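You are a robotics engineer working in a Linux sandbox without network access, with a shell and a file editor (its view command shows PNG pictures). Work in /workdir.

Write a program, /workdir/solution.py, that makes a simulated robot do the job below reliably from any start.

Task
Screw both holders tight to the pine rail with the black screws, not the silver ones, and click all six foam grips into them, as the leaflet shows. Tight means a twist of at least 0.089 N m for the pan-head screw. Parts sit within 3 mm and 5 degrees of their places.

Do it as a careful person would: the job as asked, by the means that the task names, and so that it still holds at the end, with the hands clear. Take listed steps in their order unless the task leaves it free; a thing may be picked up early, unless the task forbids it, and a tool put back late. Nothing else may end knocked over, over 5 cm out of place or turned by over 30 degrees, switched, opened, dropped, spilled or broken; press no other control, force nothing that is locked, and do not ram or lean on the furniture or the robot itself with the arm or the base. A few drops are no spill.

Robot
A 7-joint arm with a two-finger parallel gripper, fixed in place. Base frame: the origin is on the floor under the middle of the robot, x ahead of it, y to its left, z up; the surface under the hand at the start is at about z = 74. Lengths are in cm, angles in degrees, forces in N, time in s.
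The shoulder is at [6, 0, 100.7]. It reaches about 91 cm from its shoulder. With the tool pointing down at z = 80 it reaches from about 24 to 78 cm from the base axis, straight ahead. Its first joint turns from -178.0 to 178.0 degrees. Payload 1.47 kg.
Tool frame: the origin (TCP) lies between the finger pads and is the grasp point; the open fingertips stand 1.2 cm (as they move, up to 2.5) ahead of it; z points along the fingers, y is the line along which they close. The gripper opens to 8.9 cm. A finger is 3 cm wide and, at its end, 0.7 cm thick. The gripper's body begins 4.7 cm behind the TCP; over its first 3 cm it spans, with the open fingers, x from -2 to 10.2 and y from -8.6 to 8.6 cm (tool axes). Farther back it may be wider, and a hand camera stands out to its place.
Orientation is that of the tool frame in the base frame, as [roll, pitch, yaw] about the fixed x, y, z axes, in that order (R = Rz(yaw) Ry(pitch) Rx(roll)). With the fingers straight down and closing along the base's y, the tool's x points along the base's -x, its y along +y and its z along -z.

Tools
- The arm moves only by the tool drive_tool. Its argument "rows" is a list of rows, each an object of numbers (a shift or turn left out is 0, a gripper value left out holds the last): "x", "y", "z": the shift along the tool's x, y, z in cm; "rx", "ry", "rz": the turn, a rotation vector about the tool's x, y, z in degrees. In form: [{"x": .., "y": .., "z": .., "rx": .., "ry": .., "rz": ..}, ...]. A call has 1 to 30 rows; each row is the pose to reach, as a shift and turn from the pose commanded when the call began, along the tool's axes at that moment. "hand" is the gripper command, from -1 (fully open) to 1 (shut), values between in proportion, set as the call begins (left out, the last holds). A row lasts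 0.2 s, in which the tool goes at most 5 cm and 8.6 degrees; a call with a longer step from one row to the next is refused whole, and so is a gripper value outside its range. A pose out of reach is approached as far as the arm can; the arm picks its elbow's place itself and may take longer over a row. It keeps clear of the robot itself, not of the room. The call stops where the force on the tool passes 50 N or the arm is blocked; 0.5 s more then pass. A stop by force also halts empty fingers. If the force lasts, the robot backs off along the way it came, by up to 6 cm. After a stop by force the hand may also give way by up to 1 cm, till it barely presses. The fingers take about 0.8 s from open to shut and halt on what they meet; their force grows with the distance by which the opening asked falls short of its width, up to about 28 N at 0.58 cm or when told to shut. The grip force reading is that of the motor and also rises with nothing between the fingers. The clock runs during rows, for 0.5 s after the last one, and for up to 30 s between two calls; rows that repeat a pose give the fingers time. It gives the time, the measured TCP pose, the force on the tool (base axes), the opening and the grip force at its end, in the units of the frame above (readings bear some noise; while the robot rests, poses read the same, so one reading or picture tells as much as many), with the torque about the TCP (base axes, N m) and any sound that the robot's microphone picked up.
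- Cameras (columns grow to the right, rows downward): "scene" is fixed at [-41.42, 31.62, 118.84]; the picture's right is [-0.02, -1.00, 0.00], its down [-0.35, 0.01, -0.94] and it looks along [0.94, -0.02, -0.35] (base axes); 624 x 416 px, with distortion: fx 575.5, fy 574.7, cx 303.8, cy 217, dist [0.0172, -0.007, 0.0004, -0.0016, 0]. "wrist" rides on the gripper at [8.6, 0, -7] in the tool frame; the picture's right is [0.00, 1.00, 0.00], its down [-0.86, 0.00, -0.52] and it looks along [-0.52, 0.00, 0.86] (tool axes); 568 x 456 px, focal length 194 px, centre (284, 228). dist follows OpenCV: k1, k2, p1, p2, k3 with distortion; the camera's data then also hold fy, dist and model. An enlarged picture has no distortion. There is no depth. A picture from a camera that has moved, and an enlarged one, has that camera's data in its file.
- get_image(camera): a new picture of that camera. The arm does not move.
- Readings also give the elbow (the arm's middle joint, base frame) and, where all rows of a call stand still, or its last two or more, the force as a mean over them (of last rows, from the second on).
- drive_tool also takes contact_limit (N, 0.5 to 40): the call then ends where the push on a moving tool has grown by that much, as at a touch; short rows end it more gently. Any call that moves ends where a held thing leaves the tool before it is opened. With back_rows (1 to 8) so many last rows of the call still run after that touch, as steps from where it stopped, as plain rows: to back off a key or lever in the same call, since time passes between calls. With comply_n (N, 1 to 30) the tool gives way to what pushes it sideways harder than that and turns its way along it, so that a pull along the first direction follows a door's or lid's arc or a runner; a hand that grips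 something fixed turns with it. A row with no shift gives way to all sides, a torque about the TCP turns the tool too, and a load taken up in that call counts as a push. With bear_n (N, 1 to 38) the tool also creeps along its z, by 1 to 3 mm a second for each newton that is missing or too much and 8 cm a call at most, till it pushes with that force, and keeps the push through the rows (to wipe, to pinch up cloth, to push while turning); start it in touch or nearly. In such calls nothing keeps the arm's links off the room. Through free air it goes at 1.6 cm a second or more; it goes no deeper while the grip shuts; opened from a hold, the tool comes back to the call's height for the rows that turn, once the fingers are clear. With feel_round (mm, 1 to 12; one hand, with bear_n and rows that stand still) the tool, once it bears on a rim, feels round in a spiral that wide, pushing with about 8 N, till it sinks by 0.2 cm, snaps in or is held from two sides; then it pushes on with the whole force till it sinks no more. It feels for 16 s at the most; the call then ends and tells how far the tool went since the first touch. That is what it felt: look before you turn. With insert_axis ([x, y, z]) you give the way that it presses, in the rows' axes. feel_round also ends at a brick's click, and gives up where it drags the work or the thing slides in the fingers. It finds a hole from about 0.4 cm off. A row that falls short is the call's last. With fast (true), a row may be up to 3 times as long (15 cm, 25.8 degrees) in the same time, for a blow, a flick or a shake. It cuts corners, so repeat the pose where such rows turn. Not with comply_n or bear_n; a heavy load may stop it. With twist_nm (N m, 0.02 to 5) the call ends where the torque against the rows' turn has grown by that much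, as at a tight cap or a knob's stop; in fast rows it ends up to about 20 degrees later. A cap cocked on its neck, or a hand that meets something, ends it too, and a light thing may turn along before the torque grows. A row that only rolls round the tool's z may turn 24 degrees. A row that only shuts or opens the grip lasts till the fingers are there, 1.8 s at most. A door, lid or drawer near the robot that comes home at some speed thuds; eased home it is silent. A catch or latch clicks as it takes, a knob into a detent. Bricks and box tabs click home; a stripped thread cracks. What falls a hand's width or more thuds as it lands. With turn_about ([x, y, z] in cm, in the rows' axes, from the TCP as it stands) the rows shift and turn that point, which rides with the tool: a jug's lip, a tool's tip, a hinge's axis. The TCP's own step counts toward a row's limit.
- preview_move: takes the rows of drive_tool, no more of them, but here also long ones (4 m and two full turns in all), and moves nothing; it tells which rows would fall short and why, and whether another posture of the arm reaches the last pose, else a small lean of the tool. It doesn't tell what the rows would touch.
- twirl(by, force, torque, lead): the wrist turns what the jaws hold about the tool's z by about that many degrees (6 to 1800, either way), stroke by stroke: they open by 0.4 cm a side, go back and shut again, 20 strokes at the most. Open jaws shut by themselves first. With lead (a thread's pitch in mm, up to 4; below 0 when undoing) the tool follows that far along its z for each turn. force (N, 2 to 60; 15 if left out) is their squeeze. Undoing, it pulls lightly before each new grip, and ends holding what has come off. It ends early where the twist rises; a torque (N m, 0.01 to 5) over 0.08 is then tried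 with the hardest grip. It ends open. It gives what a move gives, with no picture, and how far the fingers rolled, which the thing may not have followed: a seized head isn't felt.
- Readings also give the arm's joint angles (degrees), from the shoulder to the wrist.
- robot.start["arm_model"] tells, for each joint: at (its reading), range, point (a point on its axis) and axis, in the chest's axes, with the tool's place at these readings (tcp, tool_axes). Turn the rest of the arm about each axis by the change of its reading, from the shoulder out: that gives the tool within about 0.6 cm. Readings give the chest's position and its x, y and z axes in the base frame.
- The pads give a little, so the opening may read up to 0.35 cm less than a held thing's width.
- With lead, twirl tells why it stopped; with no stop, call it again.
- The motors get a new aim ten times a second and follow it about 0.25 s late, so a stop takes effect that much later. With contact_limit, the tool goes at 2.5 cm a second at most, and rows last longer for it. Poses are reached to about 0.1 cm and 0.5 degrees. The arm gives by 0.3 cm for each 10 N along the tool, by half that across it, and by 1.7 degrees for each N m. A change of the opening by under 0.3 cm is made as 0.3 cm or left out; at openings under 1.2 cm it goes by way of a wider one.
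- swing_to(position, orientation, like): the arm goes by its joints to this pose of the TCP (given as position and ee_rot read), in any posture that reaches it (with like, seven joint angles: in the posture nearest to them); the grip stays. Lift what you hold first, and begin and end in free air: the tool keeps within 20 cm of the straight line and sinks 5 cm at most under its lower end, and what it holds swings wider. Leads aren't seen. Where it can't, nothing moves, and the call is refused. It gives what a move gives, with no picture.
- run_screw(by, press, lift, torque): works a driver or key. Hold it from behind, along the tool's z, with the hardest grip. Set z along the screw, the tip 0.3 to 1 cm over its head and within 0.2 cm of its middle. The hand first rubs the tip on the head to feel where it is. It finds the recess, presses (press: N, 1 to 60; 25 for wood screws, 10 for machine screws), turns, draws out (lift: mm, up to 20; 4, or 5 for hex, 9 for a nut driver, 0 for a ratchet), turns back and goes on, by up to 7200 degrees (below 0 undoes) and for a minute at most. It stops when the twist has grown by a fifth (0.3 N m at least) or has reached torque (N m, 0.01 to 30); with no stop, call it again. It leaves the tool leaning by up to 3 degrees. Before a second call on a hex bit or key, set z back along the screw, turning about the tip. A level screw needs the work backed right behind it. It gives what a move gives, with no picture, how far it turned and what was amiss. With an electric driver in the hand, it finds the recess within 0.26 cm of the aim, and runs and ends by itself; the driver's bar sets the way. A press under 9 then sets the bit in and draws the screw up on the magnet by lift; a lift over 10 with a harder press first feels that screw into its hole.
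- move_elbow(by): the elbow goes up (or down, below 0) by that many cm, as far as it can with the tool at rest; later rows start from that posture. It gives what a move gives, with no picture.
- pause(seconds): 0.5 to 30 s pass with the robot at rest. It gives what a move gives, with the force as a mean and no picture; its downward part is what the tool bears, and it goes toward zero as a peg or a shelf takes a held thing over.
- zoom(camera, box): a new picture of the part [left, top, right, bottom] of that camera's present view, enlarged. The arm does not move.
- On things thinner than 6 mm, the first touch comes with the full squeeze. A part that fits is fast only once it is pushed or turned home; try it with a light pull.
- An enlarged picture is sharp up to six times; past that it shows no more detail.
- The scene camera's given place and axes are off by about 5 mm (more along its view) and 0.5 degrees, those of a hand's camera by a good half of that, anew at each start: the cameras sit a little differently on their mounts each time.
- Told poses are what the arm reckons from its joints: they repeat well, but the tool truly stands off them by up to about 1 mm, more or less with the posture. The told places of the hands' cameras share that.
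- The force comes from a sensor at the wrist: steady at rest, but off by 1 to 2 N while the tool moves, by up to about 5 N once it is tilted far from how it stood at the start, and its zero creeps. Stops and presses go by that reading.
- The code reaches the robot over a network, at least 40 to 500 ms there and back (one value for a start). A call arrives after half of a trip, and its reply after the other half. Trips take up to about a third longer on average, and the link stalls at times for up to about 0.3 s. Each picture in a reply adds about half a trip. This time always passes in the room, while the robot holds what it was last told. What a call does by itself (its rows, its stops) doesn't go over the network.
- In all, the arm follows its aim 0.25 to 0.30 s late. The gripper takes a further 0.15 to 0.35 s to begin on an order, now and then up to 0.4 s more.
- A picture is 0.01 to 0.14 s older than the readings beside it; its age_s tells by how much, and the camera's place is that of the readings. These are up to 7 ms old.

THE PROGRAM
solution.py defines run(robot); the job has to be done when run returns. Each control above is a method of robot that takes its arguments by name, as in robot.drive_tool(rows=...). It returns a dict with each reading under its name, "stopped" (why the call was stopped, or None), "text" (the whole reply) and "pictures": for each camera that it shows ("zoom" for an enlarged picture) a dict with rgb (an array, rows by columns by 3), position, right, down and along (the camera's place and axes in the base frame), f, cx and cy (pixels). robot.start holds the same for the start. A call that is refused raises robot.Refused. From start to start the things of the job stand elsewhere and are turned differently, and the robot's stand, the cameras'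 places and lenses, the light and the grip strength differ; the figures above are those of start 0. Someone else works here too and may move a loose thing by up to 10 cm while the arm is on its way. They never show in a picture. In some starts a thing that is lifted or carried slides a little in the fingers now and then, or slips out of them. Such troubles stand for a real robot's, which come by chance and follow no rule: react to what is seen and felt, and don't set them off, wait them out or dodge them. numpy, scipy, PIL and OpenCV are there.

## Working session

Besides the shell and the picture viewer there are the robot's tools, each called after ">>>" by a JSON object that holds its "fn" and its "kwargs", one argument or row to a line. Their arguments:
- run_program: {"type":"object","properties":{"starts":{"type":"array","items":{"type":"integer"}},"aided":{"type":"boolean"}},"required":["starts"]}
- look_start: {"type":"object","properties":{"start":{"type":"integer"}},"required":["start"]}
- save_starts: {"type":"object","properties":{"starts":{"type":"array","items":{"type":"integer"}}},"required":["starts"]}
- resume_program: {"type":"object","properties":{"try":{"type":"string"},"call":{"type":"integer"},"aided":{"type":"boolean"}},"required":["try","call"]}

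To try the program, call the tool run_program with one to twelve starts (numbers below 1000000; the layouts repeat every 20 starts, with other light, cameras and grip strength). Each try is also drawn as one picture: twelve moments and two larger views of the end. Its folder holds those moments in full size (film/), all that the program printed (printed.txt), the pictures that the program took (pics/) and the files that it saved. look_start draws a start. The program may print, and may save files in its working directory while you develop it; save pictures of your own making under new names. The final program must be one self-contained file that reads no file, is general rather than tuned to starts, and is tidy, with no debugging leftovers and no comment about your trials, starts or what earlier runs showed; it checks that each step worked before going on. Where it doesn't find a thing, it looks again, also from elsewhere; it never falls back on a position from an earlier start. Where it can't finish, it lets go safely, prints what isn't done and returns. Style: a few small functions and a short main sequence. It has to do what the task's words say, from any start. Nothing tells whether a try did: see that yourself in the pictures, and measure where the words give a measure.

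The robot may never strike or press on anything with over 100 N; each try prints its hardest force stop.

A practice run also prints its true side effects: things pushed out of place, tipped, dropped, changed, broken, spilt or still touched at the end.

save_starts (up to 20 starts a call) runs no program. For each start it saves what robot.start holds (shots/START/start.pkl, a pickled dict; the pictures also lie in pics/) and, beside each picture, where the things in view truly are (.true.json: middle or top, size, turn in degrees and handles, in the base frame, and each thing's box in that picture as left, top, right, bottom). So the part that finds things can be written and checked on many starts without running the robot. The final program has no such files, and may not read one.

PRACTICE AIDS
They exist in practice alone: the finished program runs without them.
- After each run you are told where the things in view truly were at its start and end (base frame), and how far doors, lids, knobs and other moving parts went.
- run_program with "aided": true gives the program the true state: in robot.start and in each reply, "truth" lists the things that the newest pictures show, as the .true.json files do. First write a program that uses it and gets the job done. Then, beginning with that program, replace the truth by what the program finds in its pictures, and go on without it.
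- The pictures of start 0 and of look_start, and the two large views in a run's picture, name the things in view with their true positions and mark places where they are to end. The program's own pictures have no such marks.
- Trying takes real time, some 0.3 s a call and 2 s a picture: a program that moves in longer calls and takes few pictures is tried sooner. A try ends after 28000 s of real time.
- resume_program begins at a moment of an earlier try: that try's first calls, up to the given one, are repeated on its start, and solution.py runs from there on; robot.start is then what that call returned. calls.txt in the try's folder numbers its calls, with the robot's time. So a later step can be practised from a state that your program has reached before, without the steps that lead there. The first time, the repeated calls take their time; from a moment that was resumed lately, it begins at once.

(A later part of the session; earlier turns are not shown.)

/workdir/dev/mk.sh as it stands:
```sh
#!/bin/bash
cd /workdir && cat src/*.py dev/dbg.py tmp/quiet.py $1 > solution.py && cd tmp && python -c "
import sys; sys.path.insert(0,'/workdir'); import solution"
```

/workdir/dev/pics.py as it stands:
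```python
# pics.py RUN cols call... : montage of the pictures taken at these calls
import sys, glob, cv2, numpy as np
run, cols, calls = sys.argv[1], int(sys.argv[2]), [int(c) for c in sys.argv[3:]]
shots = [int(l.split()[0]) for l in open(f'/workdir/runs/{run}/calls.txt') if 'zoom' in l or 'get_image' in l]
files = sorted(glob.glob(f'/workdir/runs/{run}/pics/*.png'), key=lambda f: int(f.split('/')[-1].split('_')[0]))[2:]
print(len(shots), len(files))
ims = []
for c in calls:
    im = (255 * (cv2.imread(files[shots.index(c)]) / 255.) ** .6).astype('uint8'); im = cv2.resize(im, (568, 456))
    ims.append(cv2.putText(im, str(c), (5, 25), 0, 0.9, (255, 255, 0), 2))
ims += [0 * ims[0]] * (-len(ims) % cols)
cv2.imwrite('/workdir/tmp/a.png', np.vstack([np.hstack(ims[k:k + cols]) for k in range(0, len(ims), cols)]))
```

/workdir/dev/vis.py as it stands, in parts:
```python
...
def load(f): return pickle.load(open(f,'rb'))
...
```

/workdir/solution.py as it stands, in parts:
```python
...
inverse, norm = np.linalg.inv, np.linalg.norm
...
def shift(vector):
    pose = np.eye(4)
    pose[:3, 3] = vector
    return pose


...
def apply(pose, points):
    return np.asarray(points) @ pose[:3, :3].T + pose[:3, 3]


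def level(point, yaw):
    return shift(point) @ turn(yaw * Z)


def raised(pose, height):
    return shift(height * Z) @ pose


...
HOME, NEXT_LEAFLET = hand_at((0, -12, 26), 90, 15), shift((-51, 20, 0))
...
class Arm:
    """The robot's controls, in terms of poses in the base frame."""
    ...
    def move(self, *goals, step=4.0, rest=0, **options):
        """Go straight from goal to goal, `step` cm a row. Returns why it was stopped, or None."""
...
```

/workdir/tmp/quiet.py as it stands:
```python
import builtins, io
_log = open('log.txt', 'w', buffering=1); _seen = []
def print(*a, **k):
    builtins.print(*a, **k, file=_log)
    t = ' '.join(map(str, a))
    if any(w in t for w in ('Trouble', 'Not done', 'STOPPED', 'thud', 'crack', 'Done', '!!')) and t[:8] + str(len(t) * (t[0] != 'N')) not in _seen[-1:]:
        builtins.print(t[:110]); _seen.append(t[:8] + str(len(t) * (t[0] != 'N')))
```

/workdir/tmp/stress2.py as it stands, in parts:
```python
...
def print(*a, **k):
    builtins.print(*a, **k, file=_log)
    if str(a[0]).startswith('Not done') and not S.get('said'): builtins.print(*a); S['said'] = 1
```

View /workdir/tmp/a.png

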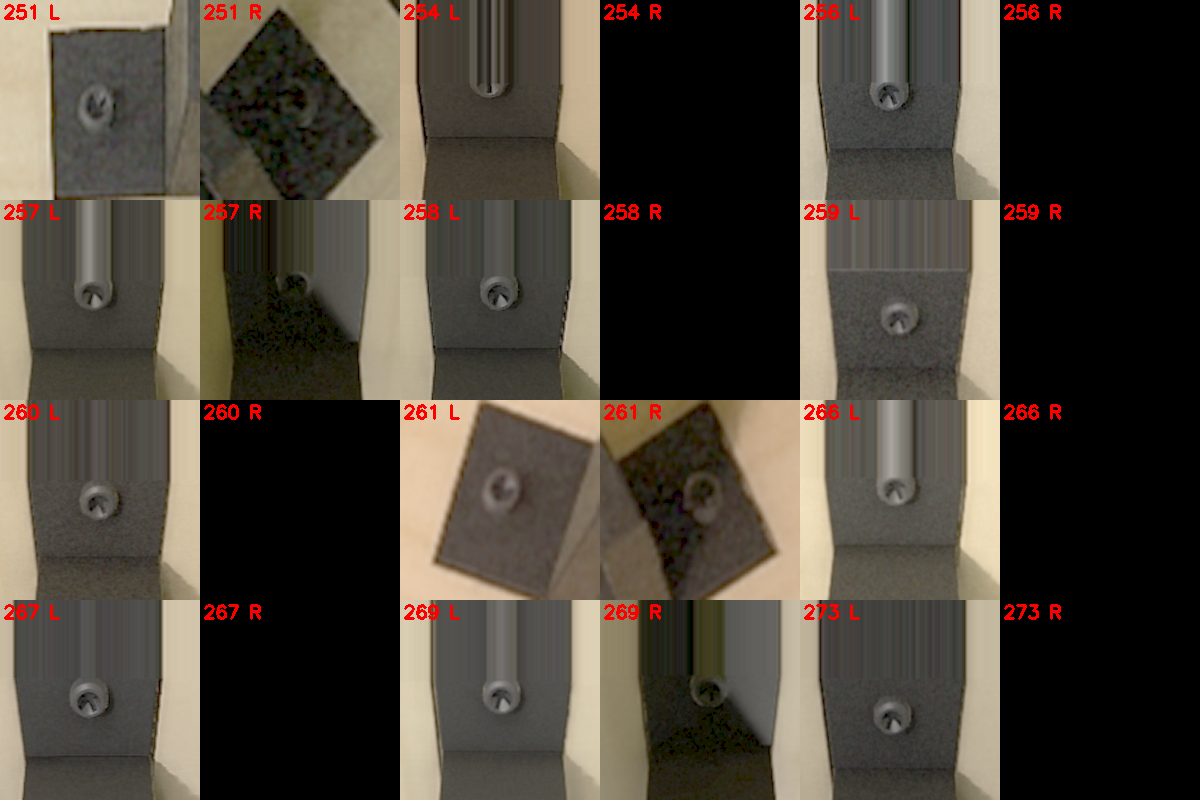

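```bash
cd /workdir && cmp solution.py dev/final_v4.py && cp -r src dev/src_147 && cat dev/final_v4.py > solution.py && cat >> solution.py <<'E'


def run(robot):
    import pickle
    st = dict(pickle.load(open('/workdir/shots/19/start.pkl', 'rb')))
    st.update(robot.drive_tool(rows=[{}])); st['pictures'] = robot.get_image(camera='wrist')['pictures']
    robot.start = st
    arm = Arm(robot); rail = level((56.05, 24.45, 74), -45)
    arm.move(raised(arm.pose, 8), rail @ HOME)
    for x in (-18, 18):
        arm.move(rail @ shift(x * X) @ HOME, rest=1)
        for t in robot.get_image(camera='wrist')['truth']:
            if t['name'].startswith('pan-head'): print(x, apply(inverse(rail), t['centre']).round(1), t['centre'][2], t.get('tilt'))
E
```

```text
(no output)
```

>>> {"fn": "resume_program", "kwargs": {
  "try": "147_start259",
  "call": 601,
  "aided": true
}}

```text
start 259: the program ran to its end; ended at 1029 s after 7 calls; force stops 0; side effects: none; picture: runs/148_start259/film.png
truly, at the start (base frame, cm): three-slot holder middle [44.6, 11.7, 77.0], turned -142.0 degrees; three-slot holder middle [53.8, 0.4, 77.0], turned 96.0 degrees; foam grip middle [22.8, 46.1, 75.3], turned -123.0 degrees; foam grip middle [49.0, 49.2, 75.3], turned -56.0 degrees; foam grip middle [31.6, 22.7, 75.3], turned 65.0 degrees; foam grip middle [22.9, 59.7, 75.3], turned -177.0 degrees; foam grip middle [57.9, 39.0, 75.3], turned 121.0 degrees; foam grip middle [29.1, 35.8, 75.3], turned -59.0 degrees; rack top rail middle [56.1, 24.5, 75.9], turned -45.0 degrees
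truly, at the end (base frame, cm): three-slot holder middle [47.9, 32.6, 80.5], turned -45.0 degrees; three-slot holder middle [64.2, 16.3, 80.5], turned 135.0 degrees; foam grip middle [22.8, 46.1, 75.3], turned -123.0 degrees; foam grip middle [49.0, 49.2, 75.3], turned -56.0 degrees; foam grip middle [31.6, 22.7, 75.3], turned 65.0 degrees; foam grip middle [22.9, 59.7, 75.3], turned -177.0 degrees; foam grip middle [57.9, 39.0, 75.3], turned 121.0 degrees; foam grip middle [29.1, 35.8, 75.3], turned -59.0 degrees; pan-head screw middle [70.7, 9.7, 77.4], turned -120.0 degrees; pan-head screw middle [54.5, 26.0, 77.4], turned -89.0 degrees; electric cross screwdriver middle [84.9, 0.1, 89.9], turned -33.0 degrees; way bar (green end pushed in: it drives in; red: o middle [84.7, -0.4, 84.8], slid to 0.5 (shut -0.5, open 0.5); screw block middle [69.2, -9.8, 75.1], turned -45.0 degrees; electric cross screwdriver shaft middle [85.0, 0.0, 79.5], turned to -19811.7 degrees (shut 0.0, open 360.0); rack top rail middle [56.0, 24.4, 75.9], turned -45.0 degrees; tool block middle [85.1, 0.0, 77.5], turned -34.0 degrees
truly, parts that move: way bar (green end pushed in: it drives in; red: o slides from -5 (shut) to 5 (open) mm: 5 at the start, 5 to 5 on the way, 5 at the end; electric cross screwdriver shaft turns from 0 (shut) to 360 (open) degrees: -19811.7 at the start, -19811.7 to -19811.7 on the way, -19811.7 at the end
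-18 [2.2 0.  3.4] 77.4 0
-18 [-20.8  -0.1   3.4] 77.4 0
18 [20.8 -0.1  3.4] 77.4 0
18 [-2.2  0.   3.4] 77.4 0
```

```bash
cd /workdir && cp dev/final_v4.py solution.py && cmp solution.py runs/147_start259/solution.py && echo restored
```

```text
restored
```

>>> {"fn": "run_program", "kwargs": {
  "starts": [302,303,304,305,308,310,312,315,326,331,333,337]
}}

```text
start 302: the program ran to its end; ended at 1681 s after 940 calls; force stops 0; side effects: none; picture: runs/149_start302/film.png
truly, at the start (base frame, cm): three-slot holder middle [19.1, 37.3, 77.0], turned -141.0 degrees; three-slot holder middle [54.2, -6.0, 77.0], turned 148.0 degrees; foam grip middle [36.4, 57.6, 75.3], turned 141.0 degrees; foam grip middle [14.8, 73.1, 75.3], turned -152.0 degrees; foam grip middle [21.0, 55.1, 75.3], turned -117.0 degrees; foam grip middle [28.9, 58.7, 75.3], turned 142.0 degrees; foam grip middle [5.3, 52.5, 75.3], turned 41.0 degrees; foam grip middle [12.4, 61.5, 75.3], turned 0.0 degrees; pan-head screw middle [78.2, -5.1, 74.3], turned -161.0 degrees; pan-head screw middle [52.8, 10.9, 74.3], turned -112.0 degrees; pan-head screw middle [69.8, 9.5, 74.3], turned -173.0 degrees; pan-head screw middle [72.0, 5.4, 74.4], turned 115.0 degrees; boxed screw middle [7.9, 45.5, 74.7], turned -102.0 degrees; boxed screw middle [10.8, 43.0, 74.7], turned 85.0 degrees; boxed screw middle [9.5, 47.3, 74.7], turned -88.0 degrees; boxed screw middle [12.7, 44.9, 74.7], turned -147.0 degrees
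truly, at the end (base frame, cm): three-slot holder middle [40.8, 39.7, 80.5], turned 135.0 degrees; three-slot holder middle [57.0, 23.4, 80.5], turned 135.0 degrees; foam grip middle [37.2, 43.4, 81.2], turned -45.0 degrees; foam grip middle [60.7, 19.7, 81.2], turned -45.0 degrees; foam grip middle [44.5, 36.0, 81.2], turned -45.0 degrees; foam grip middle [40.8, 39.7, 81.2], turned -45.0 degrees; foam grip middle [57.0, 23.4, 81.2], turned -45.0 degrees; foam grip middle [53.3, 27.1, 81.2], turned -45.0 degrees; pan-head screw middle [63.6, 16.8, 77.4], turned 19.0 degrees; pan-head screw middle [47.4, 33.1, 77.4], turned -87.0 degrees; pan-head screw middle [50.5, 30.0, 77.4], turned 97.0 degrees; rack top rail middle [48.9, 31.6, 75.9], turned -45.0 degrees; screw block middle [62.1, -2.7, 75.1], turned -45.0 degrees; leaflet middle [68.4, 51.2, 87.3], turned -50.0 degrees; electric cross screwdriver middle [80.4, 11.6, 89.9], turned -25.0 degrees; boxed screw middle [12.7, 44.9, 74.7], turned -147.0 degrees
truly, parts that move: way bar (green end pushed in: it drives in; red: o slides from -5 (shut) to 5 (open) mm: 5 at the start, 5 to 5 on the way, 5 at the end; electric cross screwdriver shaft turns from 0 (shut) to 360 (open) degrees: 0 at the start, -8962.6 to 0 on the way, -8962.6 at the end
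Trouble: stopped in row 6: the held thing left the tool; the commanded pose is now the measured one.
Trouble: stopped in row 4: the held thing left the tool; the commanded pose is now the measured one.

start 303: the program ran to its end; ended at 1611 s after 898 calls; force stops 0; side effects: none; picture: runs/149_start303/film.png
truly, at the start (base frame, cm): three-slot holder middle [25.5, 46.1, 77.0], turned -40.0 degrees; three-slot holder middle [40.5, 24.8, 77.0], turned -50.0 degrees; foam grip middle [21.5, 63.9, 75.3], turned -144.0 degrees; foam grip middle [14.2, 68.7, 75.3], turned 173.0 degrees; foam grip middle [45.9, 63.1, 75.3], turned 40.0 degrees; foam grip middle [44.4, 70.5, 75.3], turned -167.0 degrees; foam grip middle [18.2, 42.0, 75.3], turned -41.0 degrees; foam grip middle [25.1, 36.4, 75.3], turned 52.0 degrees; pan-head screw middle [61.1, -3.5, 74.3], turned -72.0 degrees; pan-head screw middle [33.9, 20.3, 74.3], turned -174.0 degrees; boxed screw middle [7.2, 53.6, 74.7], turned 85.0 degrees; boxed screw middle [4.4, 56.2, 74.7], turned -102.0 degrees; boxed screw middle [9.1, 55.5, 74.7], turned -147.0 degrees; screw carton middle [6.6, 55.6, 74.8], turned -41.0 degrees; boxed screw middle [6.0, 57.9, 74.7], turned -88.0 degrees
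truly, at the end (base frame, cm): three-slot holder middle [37.2, 50.2, 80.5], turned -45.0 degrees; three-slot holder middle [53.5, 34.0, 80.5], turned -45.0 degrees; foam grip middle [53.5, 34.0, 81.2], turned -45.0 degrees; foam grip middle [57.2, 30.3, 81.2], turned -45.0 degrees; foam grip middle [33.6, 53.9, 81.2], turned 135.0 degrees; foam grip middle [49.9, 37.6, 81.2], turned -45.0 degrees; foam grip middle [40.9, 46.6, 81.2], turned -45.0 degrees; foam grip middle [37.2, 50.2, 81.2], turned 136.0 degrees; pan-head screw middle [60.1, 27.4, 77.4], turned -77.0 degrees; pan-head screw middle [47.0, 40.6, 77.4], turned 132.0 degrees; pan-head screw middle [43.9, 43.7, 77.4], turned -90.0 degrees; rack top rail middle [45.4, 42.1, 75.9], turned -45.0 degrees; electric cross screwdriver middle [74.3, 23.0, 89.9], turned -19.0 degrees; leaflet middle [70.2, 52.4, 87.3], turned -44.0 degrees; way bar (green end pushed in: it drives in; red: o middle [74.3, 22.5, 84.8], slid to 0.5 (shut -0.5, open 0.5); screw block middle [58.5, 7.9, 75.1], turned -45.0 degrees
truly, parts that move: way bar (green end pushed in: it drives in; red: o slides from -5 (shut) to 5 (open) mm: 5 at the start, 5 to 5 on the way, 5 at the end; electric cross screwdriver shaft turns from 0 (shut) to 360 (open) degrees: 0 at the start, -8970.4 to 0 on the way, -8970.4 at the end

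start 304: the program ran to its end; ended at 1443 s after 782 calls; force stops 0; side effects: none; picture: runs/149_start304/film.png
truly, at the start (base frame, cm): three-slot holder middle [45.2, 50.8, 77.0], turned -39.0 degrees; three-slot holder middle [56.0, 12.1, 77.0], turned 134.0 degrees; foam grip middle [13.8, 38.1, 75.3], turned 145.0 degrees; foam grip middle [15.1, 56.2, 75.3], turned 1.0 degrees; foam grip middle [21.0, 73.1, 75.3], turned -23.0 degrees; foam grip middle [35.8, 67.3, 75.3], turned 158.0 degrees; foam grip middle [3.4, 67.4, 75.3], turned 122.0 degrees; foam grip middle [16.1, 45.0, 75.3], turned -165.0 degrees; pan-head screw middle [43.9, 14.3, 74.3], turned 154.0 degrees; pan-head screw middle [40.0, 11.6, 74.3], turned -97.0 degrees; pan-head screw middle [61.7, -13.6, 74.3], turned -76.0 degrees; boxed screw middle [7.2, 46.5, 74.7], turned 85.0 degrees; boxed screw middle [4.4, 49.1, 74.7], turned -102.0 degrees; screw carton middle [6.6, 48.6, 74.8], turned -41.0 degrees; boxed screw middle [9.1, 48.4, 74.7], turned -147.0 degrees; boxed screw middle [6.0, 50.8, 74.7], turned -88.0 degrees
truly, at the end (base frame, cm): three-slot holder middle [37.3, 43.1, 80.5], turned -45.0 degrees; three-slot holder middle [53.6, 26.8, 80.5], turned 135.0 degrees; foam grip middle [37.3, 43.1, 81.2], turned 136.0 degrees; foam grip middle [49.9, 30.5, 81.2], turned -45.0 degrees; foam grip middle [53.6, 26.8, 81.2], turned -46.0 degrees; foam grip middle [41.0, 39.4, 81.2], turned 135.0 degrees; foam grip middle [57.3, 23.1, 81.2], turned -45.0 degrees; foam grip middle [33.7, 46.8, 81.2], turned 136.0 degrees; pan-head screw middle [47.0, 33.5, 77.4], turned 97.0 degrees; pan-head screw middle [43.9, 36.6, 77.4], turned -120.0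 degrees; pan-head screw middle [60.2, 20.3, 77.4], turned -70.0 degrees; rack top rail middle [45.5, 35.0, 75.9], turned -45.0 degrees; screw block middle [58.5, 0.8, 75.1], turned -45.0 degrees; electric cross screwdriver middle [78.5, 22.4, 89.9], turned -69.0 degrees; boxed screw middle [9.1, 48.4, 74.7], turned -147.0 degrees; leaflet middle [64.5, 56.6, 87.3], turned -41.0 degrees
truly, parts that move: way bar (green end pushed in: it drives in; red: o slides from -5 (shut) to 5 (open) mm: 5 at the start, 5 to 5 on the way, 5 at the end; electric cross screwdriver shaft turns from 0 (shut) to 360 (open) degrees: 0 at the start, -9073.9 to 0 on the way, -9073.9 at the end

start 305: the program ran to its end; ended at 1476 s after 766 calls; force stops 0; side effects: none; picture: runs/149_start305/film.png
truly, at the start (base frame, cm): three-slot holder middle [41.6, 19.2, 77.0], turned -61.0 degrees; three-slot holder middle [53.1, -6.0, 77.0], turned -49.0 degrees; foam grip middle [22.1, 34.9, 75.3], turned 131.0 degrees; foam grip middle [54.6, 41.8, 75.3], turned -14.0 degrees; foam grip middle [29.0, 28.2, 75.3], turned 82.0 degrees; foam grip middle [28.6, 56.9, 75.3], turned 78.0 degrees; foam grip middle [30.5, 18.0, 75.3], turned -76.0 degrees; foam grip middle [27.4, 72.6, 75.3], turned -164.0 degrees; pan-head screw middle [58.6, 3.4, 74.3], turned -112.0 degrees; pan-head screw middle [35.6, 13.7, 74.3], turned -151.0 degrees; boxed screw middle [16.2, 41.4, 74.7], turned -147.0 degrees; rack top rail middle [52.5, 28.1, 75.9], turned -45.0 degrees; boxed screw middle [14.3, 39.4, 74.7], turned 85.0 degrees; screw carton middle [13.6, 41.5, 74.8], turned -41.0 degrees; boxed screw middle [13.1, 43.7, 74.7], turned -88.0 degrees; boxed screw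 middle [11.4, 42.0, 74.7], turned -102.0 degrees
truly, at the end (base frame, cm): three-slot holder middle [44.3, 36.2, 80.5], turned -45.0 degrees; three-slot holder middle [60.5, 19.9, 80.5], turned -45.0 degrees; foam grip middle [56.8, 23.6, 81.2], turned 135.0 degrees; foam grip middle [40.6, 39.9, 81.2], turned 136.0 degrees; foam grip middle [44.3, 36.2, 81.2], turned 135.0 degrees; foam grip middle [60.5, 19.9, 81.2], turned -45.0 degrees; foam grip middle [48.0, 32.5, 81.2], turned 135.0 degrees; foam grip middle [64.2, 16.3, 81.2], turned 135.0 degrees; pan-head screw middle [54.0, 26.5, 77.4], turned 131.0 degrees; pan-head screw middle [50.9, 29.6, 77.4], turned -121.0 degrees; rack top rail middle [52.4, 28.1, 75.9], turned -45.0 degrees; electric cross screwdriver middle [81.5, 8.9, 89.9], turned -45.0 degrees; way bar (green end pushed in: it drives in; red: o middle [81.2, 8.6, 84.8], slid to 0.5 (shut -0.5, open 0.5); screw block middle [65.6, -6.2, 75.1], turned -45.0 degrees; leaflet middle [71.4, 49.1, 87.3], turned -53.0 degrees; boxed screw middle [16.2, 41.4, 74.7], turned -147.0 degrees
truly, parts that move: way bar (green end pushed in: it drives in; red: o slides from -5 (shut) to 5 (open) mm: 5 at the start, 5 to 5 on the way, 5 at the end; electric cross screwdriver shaft turns from 0 (shut) to 360 (open) degrees: 0 at the start, -8975.5 to 0 on the way, -8975.5 at the end

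start 308: the program ran to its end; ended at 1882 s after 1140 calls; force stops 1, the hardest at 50 N; side effects: none; picture: runs/149_start308/film.png
truly, at the start (base frame, cm): three-slot holder middle [41.2, 12.7, 77.0], turned 91.0 degrees; three-slot holder middle [43.6, -21.0, 77.0], turned -96.0 degrees; foam grip middle [56.5, 29.7, 75.3], turned 43.0 degrees; foam grip middle [47.0, 39.9, 75.3], turned -109.0 degrees; foam grip middle [55.4, 36.4, 75.3], turned -12.0 degrees; foam grip middle [64.8, 38.7, 75.3], turned -175.0 degrees; foam grip middle [68.2, 29.0, 75.3], turned -33.0 degrees; foam grip middle [66.7, -6.1, 75.3], turned 9.0 degrees; pan-head screw middle [46.4, -45.2, 74.3], turned -167.0 degrees; pan-head screw middle [49.1, -20.4, 74.3], turned 156.0 degrees; pan-head screw middle [48.4, -38.6, 74.3], turned -156.0 degrees; rack top rail middle [57.0, -7.3, 75.9], turned -90.0 degrees; electric cross screwdriver middle [57.6, -42.8, 89.9], turned -66.0 degrees; way bar (green end pushed in: it drives in; red: o middle [57.2, -43.0, 84.8], slid to 0.5 (shut -0.5, open 0.5); leaflet middle [84.0, -1.4, 87.3], turned -92.0 degrees
truly, at the end (base frame, cm): three-slot holder middle [56.9, 4.3, 80.5], turned 90.0 degrees; three-slot holder middle [56.9, -18.8, 80.5], turned -90.0 degrees; foam grip middle [56.9, 4.3, 81.2], turned -90.0 degrees; foam grip middle [56.9, -24.0, 81.2], turned 90.0 degrees; foam grip middle [56.9, -13.6, 81.2], turned -90.0 degrees; foam grip middle [56.9, -18.8, 81.2], turned -89.0 degrees; foam grip middle [56.9, -0.9, 81.2], turned 90.0 degrees; foam grip middle [56.9, 9.5, 81.2], turned 91.0 degrees; pan-head screw middle [56.9, -5.1, 77.4], turned 69.0 degrees; pan-head screw middle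 [56.9, -9.5, 77.4], turned 53.0 degrees; rack top rail middle [56.9, -7.3, 75.9], turned -90.0 degrees; electric cross screwdriver middle [58.0, -42.5, 89.9], turned -68.0 degrees; screw block middle [42.0, -40.8, 75.1], turned -90.0 degrees; leaflet middle [84.0, -1.4, 87.3], turned -92.0 degrees; electric cross screwdriver shaft middle [58.1, -42.7, 79.5], turned to -8985.6 degrees (shut 0.0, open 360.0); boxed screw middle [40.7, 27.8, 74.7], turned 168.0 degrees
truly, parts that move: way bar (green end pushed in: it drives in; red: o slides from -5 (shut) to 5 (open) mm: 5 at the start, 5 to 5 on the way, 5 at the end; electric cross screwdriver shaft turns from 0 (shut) to 360 (open) degrees: 0 at the start, -8985.6 to 0 on the way, -8985.6 at the end
Trouble: the screw is not in the fingers as it should be.
Trouble: a screw has been moved.
Trouble: the screw is not in the fingers as it should be.
Trouble: the foam grip does not sink into its place.
Trouble: stopped in row 11: the held thing left the tool; the commanded pose is now the measured one.

start 310: the program ran to its end; ended at 1540 s after 876 calls; force stops 0; side effects: none; picture: runs/149_start310/film.png
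truly, at the start (base frame, cm): three-slot holder middle [24.1, 33.4, 77.0], turned -168.0 degrees; three-slot holder middle [39.5, 12.7, 77.0], turned -46.0 degrees; foam grip middle [50.4, 45.4, 75.3], turned 53.0 degrees; foam grip middle [30.7, 61.2, 75.3], turned 134.0 degrees; foam grip middle [23.3, 68.3, 75.3], turned -46.0 degrees; foam grip middle [23.7, 53.1, 75.3], turned 138.0 degrees; foam grip middle [37.9, 63.4, 75.3], turned -58.0 degrees; foam grip middle [41.8, 21.2, 75.3], turned -23.0 degrees; pan-head screw middle [81.2, -6.1, 74.3], turned 29.0 degrees; pan-head screw middle [70.2, -3.3, 74.3], turned 125.0 degrees; pan-head screw middle [49.9, 16.7, 74.3], turned -31.0 degrees; pan-head screw middle [54.3, 6.4, 74.3], turned -23.0 degrees; boxed screw middle [13.1, 43.7, 74.7], turned -88.0 degrees; boxed screw middle [16.2, 41.4, 74.7], turned -147.0 degrees; boxed screw middle [11.4, 42.0, 74.7], turned -102.0 degrees; screw carton middle [13.6, 41.5, 74.8], turned -41.0 degrees
truly, at the end (base frame, cm): three-slot holder middle [44.3, 36.1, 80.5], turned 135.0 degrees; three-slot holder middle [60.6, 19.9, 80.5], turned -45.0 degrees; foam grip middle [40.7, 39.8, 81.2], turned -45.0 degrees; foam grip middle [60.6, 19.9, 81.2], turned -45.0 degrees; foam grip middle [64.3, 16.2, 81.2], turned 136.0 degrees; foam grip middle [48.0, 32.4, 81.2], turned -45.0 degrees; foam grip middle [56.9, 23.5, 81.2], turned -45.0 degrees; foam grip middle [44.3, 36.1, 81.2], turned -45.0 degrees; pan-head screw middle [54.0, 26.5, 77.4], turned 99.0 degrees; pan-head screw middle [50.9, 29.6, 77.4], turned -143.0 degrees; rack top rail middle [52.5, 28.0, 75.9], turned -45.0 degrees; electric cross screwdriver middle [80.3, 8.6, 89.9], turned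 -27.0 degrees; way bar (green end pushed in: it drives in; red: o middle [80.1, 8.0, 84.9], slid to 0.5 (shut -0.5, open 0.5); leaflet middle [74.6, 41.6, 87.3], turned -43.0 degrees; screw block middle [65.6, -6.2, 75.1], turned -45.0 degrees; electric cross screwdriver shaft middle [80.4, 8.3, 79.5], turned to -9108.7 degrees (shut 0.0, open 360.0)
truly, parts that move: way bar (green end pushed in: it drives in; red: o slides from -5 (shut) to 5 (open) mm: 5 at the start, 5 to 5 on the way, 5 at the end; electric cross screwdriver shaft turns from 0 (shut) to 360 (open) degrees: 0 at the start, -9108.7 to 0 on the way, -9108.7 at the end
Trouble: the screw is not in the fingers as it should be.
Trouble: the screw is not in the fingers as it should be.

start 312: the program ran to its end; ended at 1867 s after 958 calls; force stops 0; side effects: none; picture: runs/149_start312/film.png
truly, at the start (base frame, cm): three-slot holder middle [33.5, 29.8, 77.0], turned 64.0 degrees; three-slot holder middle [43.5, 20.1, 77.0], turned -147.0 degrees; foam grip middle [17.5, 65.0, 75.3], turned -100.0 degrees; foam grip middle [18.6, 37.7, 75.3], turned -66.0 degrees; foam grip middle [27.5, 46.1, 75.3], turned -49.0 degrees; foam grip middle [45.1, 57.0, 75.3], turned 72.0 degrees; foam grip middle [16.6, 45.7, 75.3], turned -115.0 degrees; foam grip middle [20.3, 78.7, 75.3], turned -137.0 degrees; electric cross screwdriver middle [73.9, 13.0, 89.9], turned -56.0 degrees; screw block middle [62.1, 4.4, 75.1], turned -45.0 degrees; way bar (green end pushed in: it drives in; red: o middle [73.5, 12.7, 84.8], slid to 0.5 (shut -0.5, open 0.5)
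truly, at the end (base frame, cm): three-slot holder middle [40.8, 46.8, 80.5], turned 135.0 degrees; three-slot holder middle [57.1, 30.5, 80.5], turned 135.0 degrees; foam grip middle [57.1, 30.5, 81.2], turned -45.0 degrees; foam grip middle [44.4, 43.1, 81.2], turned -45.0 degrees; foam grip middle [40.8, 46.8, 81.2], turned 135.0 degrees; foam grip middle [37.1, 50.4, 81.2], turned 135.0 degrees; foam grip middle [53.4, 34.2, 81.2], turned -45.0 degrees; foam grip middle [60.7, 26.8, 81.2], turned -45.0 degrees; pan-head screw middle [63.6, 23.9, 77.4], turned -150.0 degrees; pan-head screw middle [34.2, 53.3, 77.4], turned 80.0 degrees; pan-head screw middle [50.5, 37.1, 77.4], turned 93.0 degrees; pan-head screw middle [47.4, 40.2, 77.4], turned 179.0 degrees; rack top rail middle [48.9, 38.6, 75.9], turned -45.0 degrees; electric cross screwdriver middle [73.7, 13.1, 89.9], turned -54.0 degrees; way bar (green end pushed in: it drives in; red: o middle [73.4, 12.8, 84.8], slid to 0.5 (shut -0.5, open 0.5); screw block middle [62.1, 4.4, 75.1], turned -45.0 degrees
truly, parts that move: way bar (green end pushed in: it drives in; red: o slides from -5 (shut) to 5 (open) mm: 5 at the start, 5 to 5 on the way, 5 at the end; electric cross screwdriver shaft turns from 0 (shut) to 360 (open) degrees: 0 at the start, -8985.6 to 0 on the way, -8985.6 at the end
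Trouble: the screw is not in the fingers as it should be.

start 315: the program ran to its end; ended at 1324 s after 747 calls; force stops 0; side effects: none; picture: runs/149_start315/film.png
truly, at the start (base frame, cm): three-slot holder middle [36.9, 33.7, 77.0], turned 117.0 degrees; three-slot holder middle [50.8, 13.6, 77.0], turned -53.0 degrees; foam grip middle [26.7, 53.8, 75.3], turned 101.0 degrees; foam grip middle [16.3, 50.0, 75.3], turned -160.0 degrees; foam grip middle [51.7, 59.7, 75.3], turned 142.0 degrees; foam grip middle [35.0, 21.7, 75.3], turned 151.0 degrees; foam grip middle [39.7, 56.5, 75.3], turned 87.0 degrees; foam grip middle [58.1, 45.9, 75.3], turned 72.0 degrees; pan-head screw middle [54.9, 17.4, 74.3], turned -115.0 degrees; pan-head screw middle [58.7, -1.6, 74.3], turned 117.0 degrees; boxed screw middle [23.3, 41.4, 74.7], turned -147.0 degrees; boxed screw middle [21.4, 39.4, 74.7], turned 85.0 degrees; boxed screw middle [20.2, 43.7, 74.7], turned -88.0 degrees; screw carton middle [20.7, 41.5, 74.8], turned -41.0 degrees; boxed screw middle [18.5, 42.0, 74.7], turned -102.0 degrees; rack top rail middle [59.6, 28.1, 75.9], turned -45.0 degrees
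truly, at the end (base frame, cm): three-slot holder middle [51.4, 36.2, 80.5], turned 135.0 degrees; three-slot holder middle [67.7, 19.9, 80.5], turned -45.0 degrees; foam grip middle [67.7, 19.9, 81.2], turned 136.0 degrees; foam grip middle [71.3, 16.2, 81.2], turned 135.0 degrees; foam grip middle [55.1, 32.5, 81.2], turned 135.0 degrees; foam grip middle [51.4, 36.2, 81.2], turned 135.0 degrees; foam grip middle [64.0, 23.6, 81.2], turned 135.0 degrees; foam grip middle [47.7, 39.8, 81.2], turned 135.0 degrees; pan-head screw middle [61.1, 26.5, 77.4], turned 128.0 degrees; pan-head screw middle [58.0, 29.6, 77.4], turned -114.0 degrees; rack top rail middle [59.5, 28.0, 75.9], turned -45.0 degrees; electric cross screwdriver middle [79.9, -0.9, 89.9], turned -31.0 degrees; way bar (green end pushed in: it drives in; red: o middle [79.8, -1.3, 84.8], slid to 0.5 (shut -0.5, open 0.5); electric cross screwdriver shaft middle [80.2, -0.9, 79.5], turned to -8928.5 degrees (shut 0.0, open 360.0); screw block middle [72.7, -6.2, 75.1], turned -45.0 degrees; tool block middle [80.2, -0.9, 77.5], turned -31.0 degrees
truly, parts that move: way bar (green end pushed in: it drives in; red: o slides from -5 (shut) to 5 (open) mm: 5 at the start, 5 to 5 on the way, 5 at the end; electric cross screwdriver shaft turns from 0 (shut) to 360 (open) degrees: 0 at the start, -8928.5 to 0 on the way, -8928.5 at the end

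start 326: the program ran to its end; ended at 1557 s after 841 calls; force stops 0; side effects: none; picture: runs/149_start326/film.png
truly, at the start (base frame, cm): three-slot holder middle [27.6, 30.6, 77.0], turned -43.0 degrees; three-slot holder middle [48.3, 11.6, 77.0], turned -43.0 degrees; foam grip middle [24.7, 71.6, 75.3], turned -5.0 degrees; foam grip middle [29.8, 53.8, 75.3], turned -174.0 degrees; foam grip middle [19.0, 50.4, 75.3], turned -108.0 degrees; foam grip middle [58.3, 63.3, 75.3], turned -128.0 degrees; foam grip middle [5.4, 46.3, 75.3], turned -19.0 degrees; foam grip middle [39.9, 27.2, 75.3], turned -47.0 degrees; pan-head screw middle [59.4, 1.4, 74.3], turned -158.0 degrees; pan-head screw middle [35.7, 10.6, 74.3], turned -31.0 degrees; pan-head screw middle [42.3, 5.8, 74.3], turned 113.0 degrees; pan-head screw middle [56.1, -1.5, 74.3], turned 146.0 degrees; boxed screw middle [13.1, 43.7, 74.7], turned -88.0 degrees; boxed screw middle [16.2, 41.4, 74.7], turned -147.0 degrees; boxed screw middle [11.4, 42.0, 74.7], turned -102.0 degrees; screw carton middle [13.6, 41.5, 74.8], turned -41.0 degrees
truly, at the end (base frame, cm): three-slot holder middle [44.3, 36.2, 80.5], turned -45.0 degrees; three-slot holder middle [60.6, 19.9, 80.5], turned -45.0 degrees; foam grip middle [64.3, 16.2, 81.2], turned 135.0 degrees; foam grip middle [44.3, 36.2, 81.2], turned -45.0 degrees; foam grip middle [56.9, 23.5, 81.2], turned -44.0 degrees; foam grip middle [48.0, 32.5, 81.2], turned -45.0 degrees; foam grip middle [60.6, 19.9, 81.2], turned -45.0 degrees; foam grip middle [40.6, 39.9, 81.2], turned 135.0 degrees; pan-head screw middle [54.0, 26.5, 77.4], turned 126.0 degrees; pan-head screw middle [50.9, 29.6, 77.4],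 turned -89.0 degrees; rack top rail middle [52.5, 28.0, 75.9], turned -45.0 degrees; electric cross screwdriver middle [77.2, 2.2, 89.9], turned -48.0 degrees; way bar (green end pushed in: it drives in; red: o middle [76.9, 1.9, 84.8], slid to 0.5 (shut -0.5, open 0.5); leaflet middle [75.5, 41.6, 87.3], turned -48.0 degrees; screw block middle [65.6, -6.2, 75.1], turned -45.0 degrees; electric cross screwdriver shaft middle [77.3, 2.2, 79.5], turned to -8994.3 degrees (shut 0.0, open 360.0)
truly, parts that move: way bar (green end pushed in: it drives in; red: o slides from -5 (shut) to 5 (open) mm: 5 at the start, 5 to 5 on the way, 5 at the end; electric cross screwdriver shaft turns from 0 (shut) to 360 (open) degrees: 0 at the start, -8994.3 to 0 on the way, -8994.3 at the end

start 331: the program ran to its end; ended at 1587 s after 900 calls; force stops 0; side effects: none; picture: runs/149_start331/film.png
truly, at the start (base frame, cm): three-slot holder middle [40.9, 25.6, 77.0], turned -42.0 degrees; three-slot holder middle [55.7, 7.4, 77.0], turned 6.0 degrees; foam grip middle [37.7, 60.2, 75.3], turned -104.0 degrees; foam grip middle [42.3, 53.2, 75.3], turned -104.0 degrees; foam grip middle [37.4, 43.4, 75.3], turned -120.0 degrees; foam grip middle [40.2, 33.2, 75.3], turned -133.0 degrees; foam grip middle [40.4, 15.8, 75.3], turned 116.0 degrees; foam grip middle [68.1, 34.2, 75.3], turned 105.0 degrees; pan-head screw middle [60.8, -5.7, 74.3], turned 150.0 degrees; pan-head screw middle [70.5, -14.2, 74.3], turned -16.0 degrees; pan-head screw middle [65.9, 12.1, 74.7], turned -107.0 degrees; boxed screw middle [26.8, 37.8, 74.7], turned -147.0 degrees; boxed screw middle [24.9, 35.9, 74.7], turned 85.0 degrees; screw carton middle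 [24.3, 38.0, 74.8], turned -41.0 degrees; boxed screw middle [23.7, 40.2, 74.7], turned -88.0 degrees; boxed screw middle [22.0, 38.5, 74.7], turned -102.0 degrees
truly, at the end (base frame, cm): three-slot holder middle [54.9, 32.7, 80.5], turned -45.0 degrees; three-slot holder middle [71.1, 16.4, 80.5], turned -45.0 degrees; foam grip middle [74.8, 12.8, 81.2], turned 135.0 degrees; foam grip middle [71.1, 16.4, 81.2], turned 136.0 degrees; foam grip middle [67.4, 20.1, 81.2], turned 135.0 degrees; foam grip middle [51.2, 36.3, 81.2], turned 135.0 degrees; foam grip middle [58.6, 29.0, 81.2], turned 135.0 degrees; foam grip middle [54.9, 32.7, 81.2], turned -45.0 degrees; pan-head screw middle [61.5, 26.1, 77.4], turned -89.0 degrees; pan-head screw middle [64.6, 23.0, 77.4], turned 129.0 degrees; pan-head screw middle [48.3, 39.2, 77.4], turned 109.0 degrees; rack top rail middle [63.1, 24.6, 75.9], turned -45.0 degrees; leaflet middle [76.8, 47.9, 87.3], turned -39.0 degrees; screw block middle [76.2, -9.8, 75.1], turned -45.0 degrees; boxed screw middle [26.8, 37.8, 74.7], turned -147.0 degrees; electric cross screwdriver middle [91.3, -6.1, 89.9], turned -19.0 degrees
truly, parts that move: way bar (green end pushed in: it drives in; red: o slides from -5 (shut) to 5 (open) mm: 5 at the start, 5 to 5 on the way, 5 at the end; electric cross screwdriver shaft turns from 0 (shut) to 360 (open) degrees: 0 at the start, -8985 to 0 on the way, -8985 at the end
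Trouble: the holder has shifted in the fingers.

start 333: the program ran to its end; ended at 1544 s after 852 calls; force stops 0; side effects: none; picture: runs/149_start333/film.png
truly, at the start (base frame, cm): three-slot holder middle [26.0, 39.5, 77.0], turned 177.0 degrees; three-slot holder middle [41.1, 19.5, 77.0], turned 101.0 degrees; foam grip middle [9.6, 56.8, 75.3], turned 31.0 degrees; foam grip middle [33.7, 57.4, 75.3], turned -130.0 degrees; foam grip middle [29.4, 61.0, 75.3], turned -49.0 degrees; foam grip middle [37.5, 63.9, 75.3], turned 177.0 degrees; foam grip middle [54.7, 46.4, 75.3], turned -59.0 degrees; foam grip middle [26.3, 71.8, 75.3], turned -48.0 degrees; pan-head screw middle [54.3, 12.2, 74.3], turned 115.0 degrees; boxed screw middle [14.3, 46.5, 74.7], turned 85.0 degrees; boxed screw middle [16.2, 48.4, 74.7], turned -147.0 degrees; boxed screw middle [11.4, 49.1, 74.7], turned -102.0 degrees; screw carton middle [13.6, 48.6, 74.8], turned -41.0 degrees; boxed screw middle [13.1, 50.8, 74.7], turned -88.0 degrees
truly, at the end (base frame, cm): three-slot holder middle [44.3, 43.2, 80.5], turned 135.0 degrees; three-slot holder middle [60.6, 26.9, 80.5], turned 135.0 degrees; foam grip middle [64.3, 23.3, 81.2], turned 134.0 degrees; foam grip middle [40.7, 46.9, 81.2], turned 135.0 degrees; foam grip middle [56.9, 30.6, 81.2], turned -45.0 degrees; foam grip middle [48.0, 39.5, 81.2], turned 134.0 degrees; foam grip middle [44.3, 43.2, 81.2], turned -45.0 degrees; foam grip middle [60.6, 26.9, 81.2], turned -45.0 degrees; pan-head screw middle [54.0, 33.5, 77.4], turned 96.0 degrees; pan-head screw middle [50.9, 36.7, 77.4], turned -93.0 degrees; rack top rail middle [52.4, 35.1, 75.9], turned -45.0 degrees;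 leaflet middle [73.0, 52.1, 87.3], turned -56.0 degrees; screw block middle [65.6, 0.8, 75.1], turned -45.0 degrees; boxed screw middle [16.2, 48.4, 74.7], turned -147.0 degrees; boxed screw middle [14.3, 46.5, 74.7], turned 85.0 degrees; electric cross screwdriver middle [85.7, 15.9, 89.9], turned -77.0 degrees
truly, parts that move: way bar (green end pushed in: it drives in; red: o slides from -5 (shut) to 5 (open) mm: 5 at the start, 5 to 5 on the way, 5 at the end; electric cross screwdriver shaft turns from 0 (shut) to 360 (open) degrees: 0 at the start, -8912.4 to 0 on the way, -8912.3 at the end

start 337: the program ran to its end; ended at 1708 s after 1009 calls; force stops 0; side effects: none; picture: runs/149_start337/film.png
truly, at the start (base frame, cm): three-slot holder middle [36.3, -19.9, 77.0], turned 0.0 degrees; three-slot holder middle [15.1, -39.3, 77.0], turned -115.0 degrees; foam grip middle [52.2, -13.7, 75.3], turned 99.0 degrees; foam grip middle [71.9, -18.2, 75.3], turned -14.0 degrees; foam grip middle [63.6, -11.6, 75.3], turned -158.0 degrees; foam grip middle [69.8, -31.7, 75.3], turned 135.0 degrees; foam grip middle [61.4, -32.9, 75.3], turned 89.0 degrees; foam grip middle [73.2, -27.2, 75.3], turned 167.0 degrees; pan-head screw middle [0.9, -65.5, 74.3], turned 121.0 degrees; pan-head screw middle [15.5, -51.1, 74.3], turned 92.0 degrees; rack top rail middle [35.1, -45.5, 75.9], turned -135.0 degrees; leaflet middle [59.1, -60.3, 87.3], turned -126.0 degrees; boxed screw middle [48.4, -9.1, 74.7], turned 123.0 degrees; boxed screw middle [46.5, -7.2, 74.7], turned -5.0 degrees; screw carton middle [48.6, -6.6, 74.8], turned -131.0 degrees; boxed screw middle [50.8, -6.0, 74.7], turned -178.0 degrees
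truly, at the end (base frame, cm): three-slot holder middle [43.3, -37.3, 80.5], turned 45.0 degrees; three-slot holder middle [27.0, -53.5, 80.5], turned -135.0 degrees; foam grip middle [43.3, -37.3, 81.2], turned -135.0 degrees; foam grip middle [23.3, -57.2, 81.2], turned -135.0 degrees; foam grip middle [27.0, -53.5, 81.2], turned -135.0 degrees; foam grip middle [39.6, -41.0, 81.2], turned -135.0 degrees; foam grip middle [46.9, -33.6, 81.2], turned 45.0 degrees; foam grip middle [30.6, -49.8, 81.2], turned -135.0 degrees; pan-head screw middle [36.6, -43.8, 77.4], turned -29.0 degrees; pan-head screw middle [33.5, -46.9, 77.4], turned 97.0 degrees; pan-head screw middle [49.8, -30.7, 77.4], turned 19.0 degrees; pan-head screw middle [20.4, -60.1, 77.4], turned 166.0 degrees; rack top rail middle [35.1, -45.4, 75.9], turned -135.0 degrees; screw block middle [0.8, -58.5, 75.1], turned -135.0 degrees; leaflet middle [59.1, -60.3, 87.3], turned -126.0 degrees; boxed screw middle [48.4, -9.1, 74.7], turned 123.0 degrees
truly, parts that move: way bar (green end pushed in: it drives in; red: o slides from -5 (shut) to 5 (open) mm: 5 at the start, 5 to 5 on the way, 5 at the end; electric cross screwdriver shaft turns from 0 (shut) to 360 (open) degrees: 0 at the start, -8997.1 to 0 on the way, -8997.1 at the end
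Trouble: a screw has been moved.
Trouble: stopped in row 25: the held thing left the tool; the commanded pose is now the measured one.
Trouble: stopped in row 15: the held thing left the tool; the commanded pose is now the measured one.
```

```bash
cd /workdir && d=runs/149_start308; awk 'NF>4' $d/calls.txt | head; awk '$4=="zoom"{ if ($1-p>24) print "gap", p, $1, $2; p=$1}' $d/calls.txt; awk '$4=="zoom"{printf "%s ", $1}' $d/calls.txt | cut -c 150-1300
```

```text
gap 664 723 1146.6
6 138 139 142 144 148 163 168 171 180 181 199 201 206 208 211 220 221 229 231 233 238 242 251 252 262 267 271 275 282 283 295 301 303 307 322 326 330 340 341 350 354 356 360 365 366 368 369 373 377 382 384 386 390 393 394 398 399 401 405 409 429 430 433 434 439 443 448 451 453 457 459 460 462 463 466 470 474 483 484 493 499 501 505 513 515 517 518 535 537 539 540 559 561 563 564 582 584 586 587 606 607 609 627 630 633 648 651 655 664 723 724 727 728 732 736 740 743 747 750 754 755 758 759 768 770 775 784 798 801 805 818 819 821 822 827 831 835 837 840 845 847 848 852 853 858 861 864 879 882 886 895 911 914 917 933 935 938 947 963 965 968 982 987 990 999 1018 1020 1023 1040 1042 1047 1056 1076 1081 1084 1100 1103 1108 1118 
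```

```bash
cd /workdir && d=runs/149_start308; awk '$1>=655 && $1<=724{printf "%s:%.1f%s ", $1, $2-p, ($4=="zoom"?"z":"")} {p=$2}' $d/calls.txt; echo; awk '$1>=195 && $1<=372{printf "%s:%.1f%s ", $1, $2-p, ($4=="zoom"?"z":"")} {p=$2}' $d/calls.txt | cut -c1-1500; python dev/pics.py 149_start308 6 208 211 220 307 322 326 330 340 350 655 664 732 && python -c "
import cv2; im=cv2.imread('tmp/a.png'); cv2.imwrite('tmp/a.png',cv2.resize(im,None,fx=.45,fy=.45,interpolation=cv2.INTER_AREA))"
```

```text
655:0.1z 656:0.9 657:2.0 658:2.2 659:2.3 660:1.2 661:1.8 662:6.1 663:2.3 664:0.0z 665:1.3 666:1.3 667:1.1 668:2.0 669:1.0 670:1.4 671:1.0 672:1.0 673:1.4 674:1.0 675:1.0 676:1.4 677:1.0 678:1.1 679:1.3 680:1.1 681:1.0 682:1.4 683:1.0 684:1.0 685:1.3 686:1.1 687:1.0 688:1.3 689:1.1 690:1.2 691:1.3 692:1.1 693:1.2 694:1.4 695:1.0 696:1.2 697:1.4 698:1.0 699:1.2 700:1.4 701:1.0 702:1.2 703:1.4 704:1.1 705:1.2 706:1.4 707:1.0 708:1.2 709:1.5 710:1.0 711:1.2 712:1.4 713:1.0 714:1.2 715:1.6 716:6.2 717:3.0 718:2.3 719:2.0 720:1.6 721:6.3 722:1.0 723:0.1z 724:0.1z 
195:1.6 196:2.5 197:1.7 198:1.1 199:0.0z 200:2.3 201:0.1z 202:3.9 203:1.1 204:1.1 205:1.1 206:0.0z 207:2.3 208:0.1z 209:2.4 210:5.6 211:0.1z 212:0.9 213:2.0 214:2.0 215:2.3 216:1.2 217:1.0 218:1.7 219:1.0 220:0.1z 221:0.1z 222:1.4 223:1.3 224:0.8 225:2.4 226:2.1 227:1.6 228:2.0 229:0.1z 230:2.3 231:0.0z 232:4.7 233:0.1z 234:2.3 235:1.0 236:1.5 237:1.0 238:0.1z 239:4.3 240:4.2 241:1.1 242:0.0z 243:0.9 244:1.0 245:2.8 246:2.3 247:1.2 248:1.3 249:4.7 250:1.9 251:0.0z 252:0.1z 253:2.9 254:1.0 255:1.1 256:1.9 257:1.5 258:1.4 259:2.2 260:2.2 261:1.3 262:0.0z 263:1.3 264:6.7 265:1.6 266:1.2 267:0.1z 268:2.2 269:1.3 270:1.0 271:0.1z 272:8.1 273:3.6 274:1.0 275:0.1z 276:0.9 277:1.0 278:2.4 279:2.0 280:1.3 281:4.5 282:0.0z 283:0.1z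 284:2.9 285:1.1 286:1.0 287:2.1 288:1.4 289:1.4 290:1.4 291:1.5 292:2.2 293:2.0 294:1.2 295:0.1z 296:1.3 297:2.8 298:1.3 299:1.5 300:1.1 301:0.1z 302:2.2 303:0.1z 304:4.1 305:3.8 306:1.1 307:0.0z 308:0.9 309:1.2 310:2.5 311:2.2 312:1.2 313:3.0 314:1.0 315:2.1 316:2.0 317:2.0 318:1.2 319:3.5 320:1.4 321:1.1 322:0.1z 323:2.2 324:1.3 325:1.1 326:0.0z 327:4.1 328:5.5 329:1.0 330:0.1z 331:0.9 332:1.2 333:2.5 334:2.3 335:1.2 336:1.3 337:6.6 338:1.0 339:2.0 340:0.0z 341:0.2z 342:2.9 343:1.0 344:1.0 345:1.8 346:1.4 347:1.8 348:2.1 349:1.2 350:0.1z 351:1.3 352:5.6 353:1.0 354:0.1z 355:2.2 356:0.1z 357:3.7 358:2.7 359:1.0 360:0.1z 361:1.2 362:1.7 363:2.8 364:1.0 365:0.1z 366:0.1z 367:2.1 368:0.0z 369:0.1z 370:2.4 371:1.1 372:1.0 
228 228
```

View /workdir/tmp/a.png

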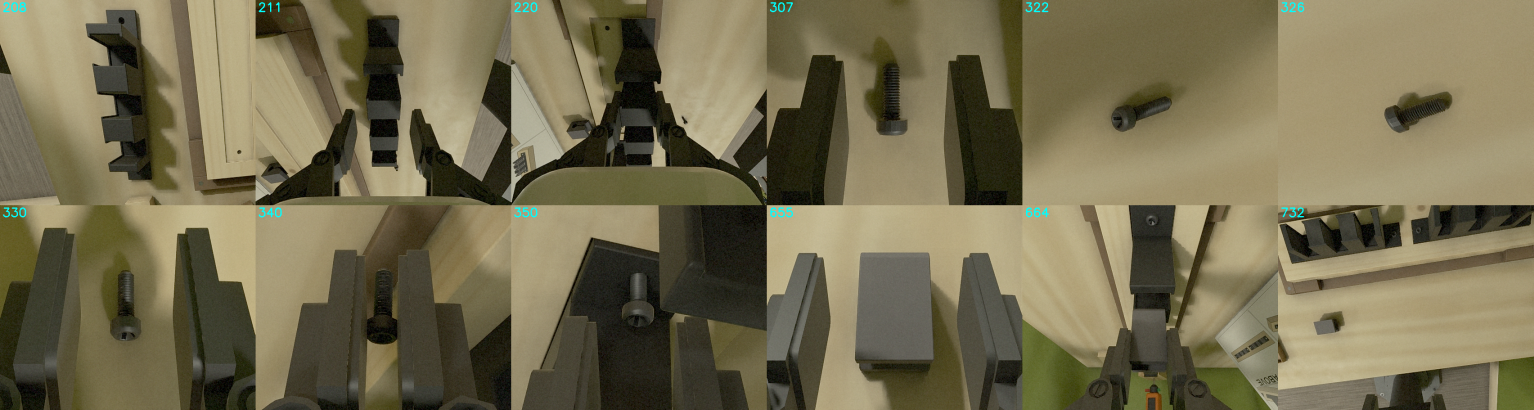

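```bash
cd /workdir && dev/mk.sh && echo built
```

```text
built
```

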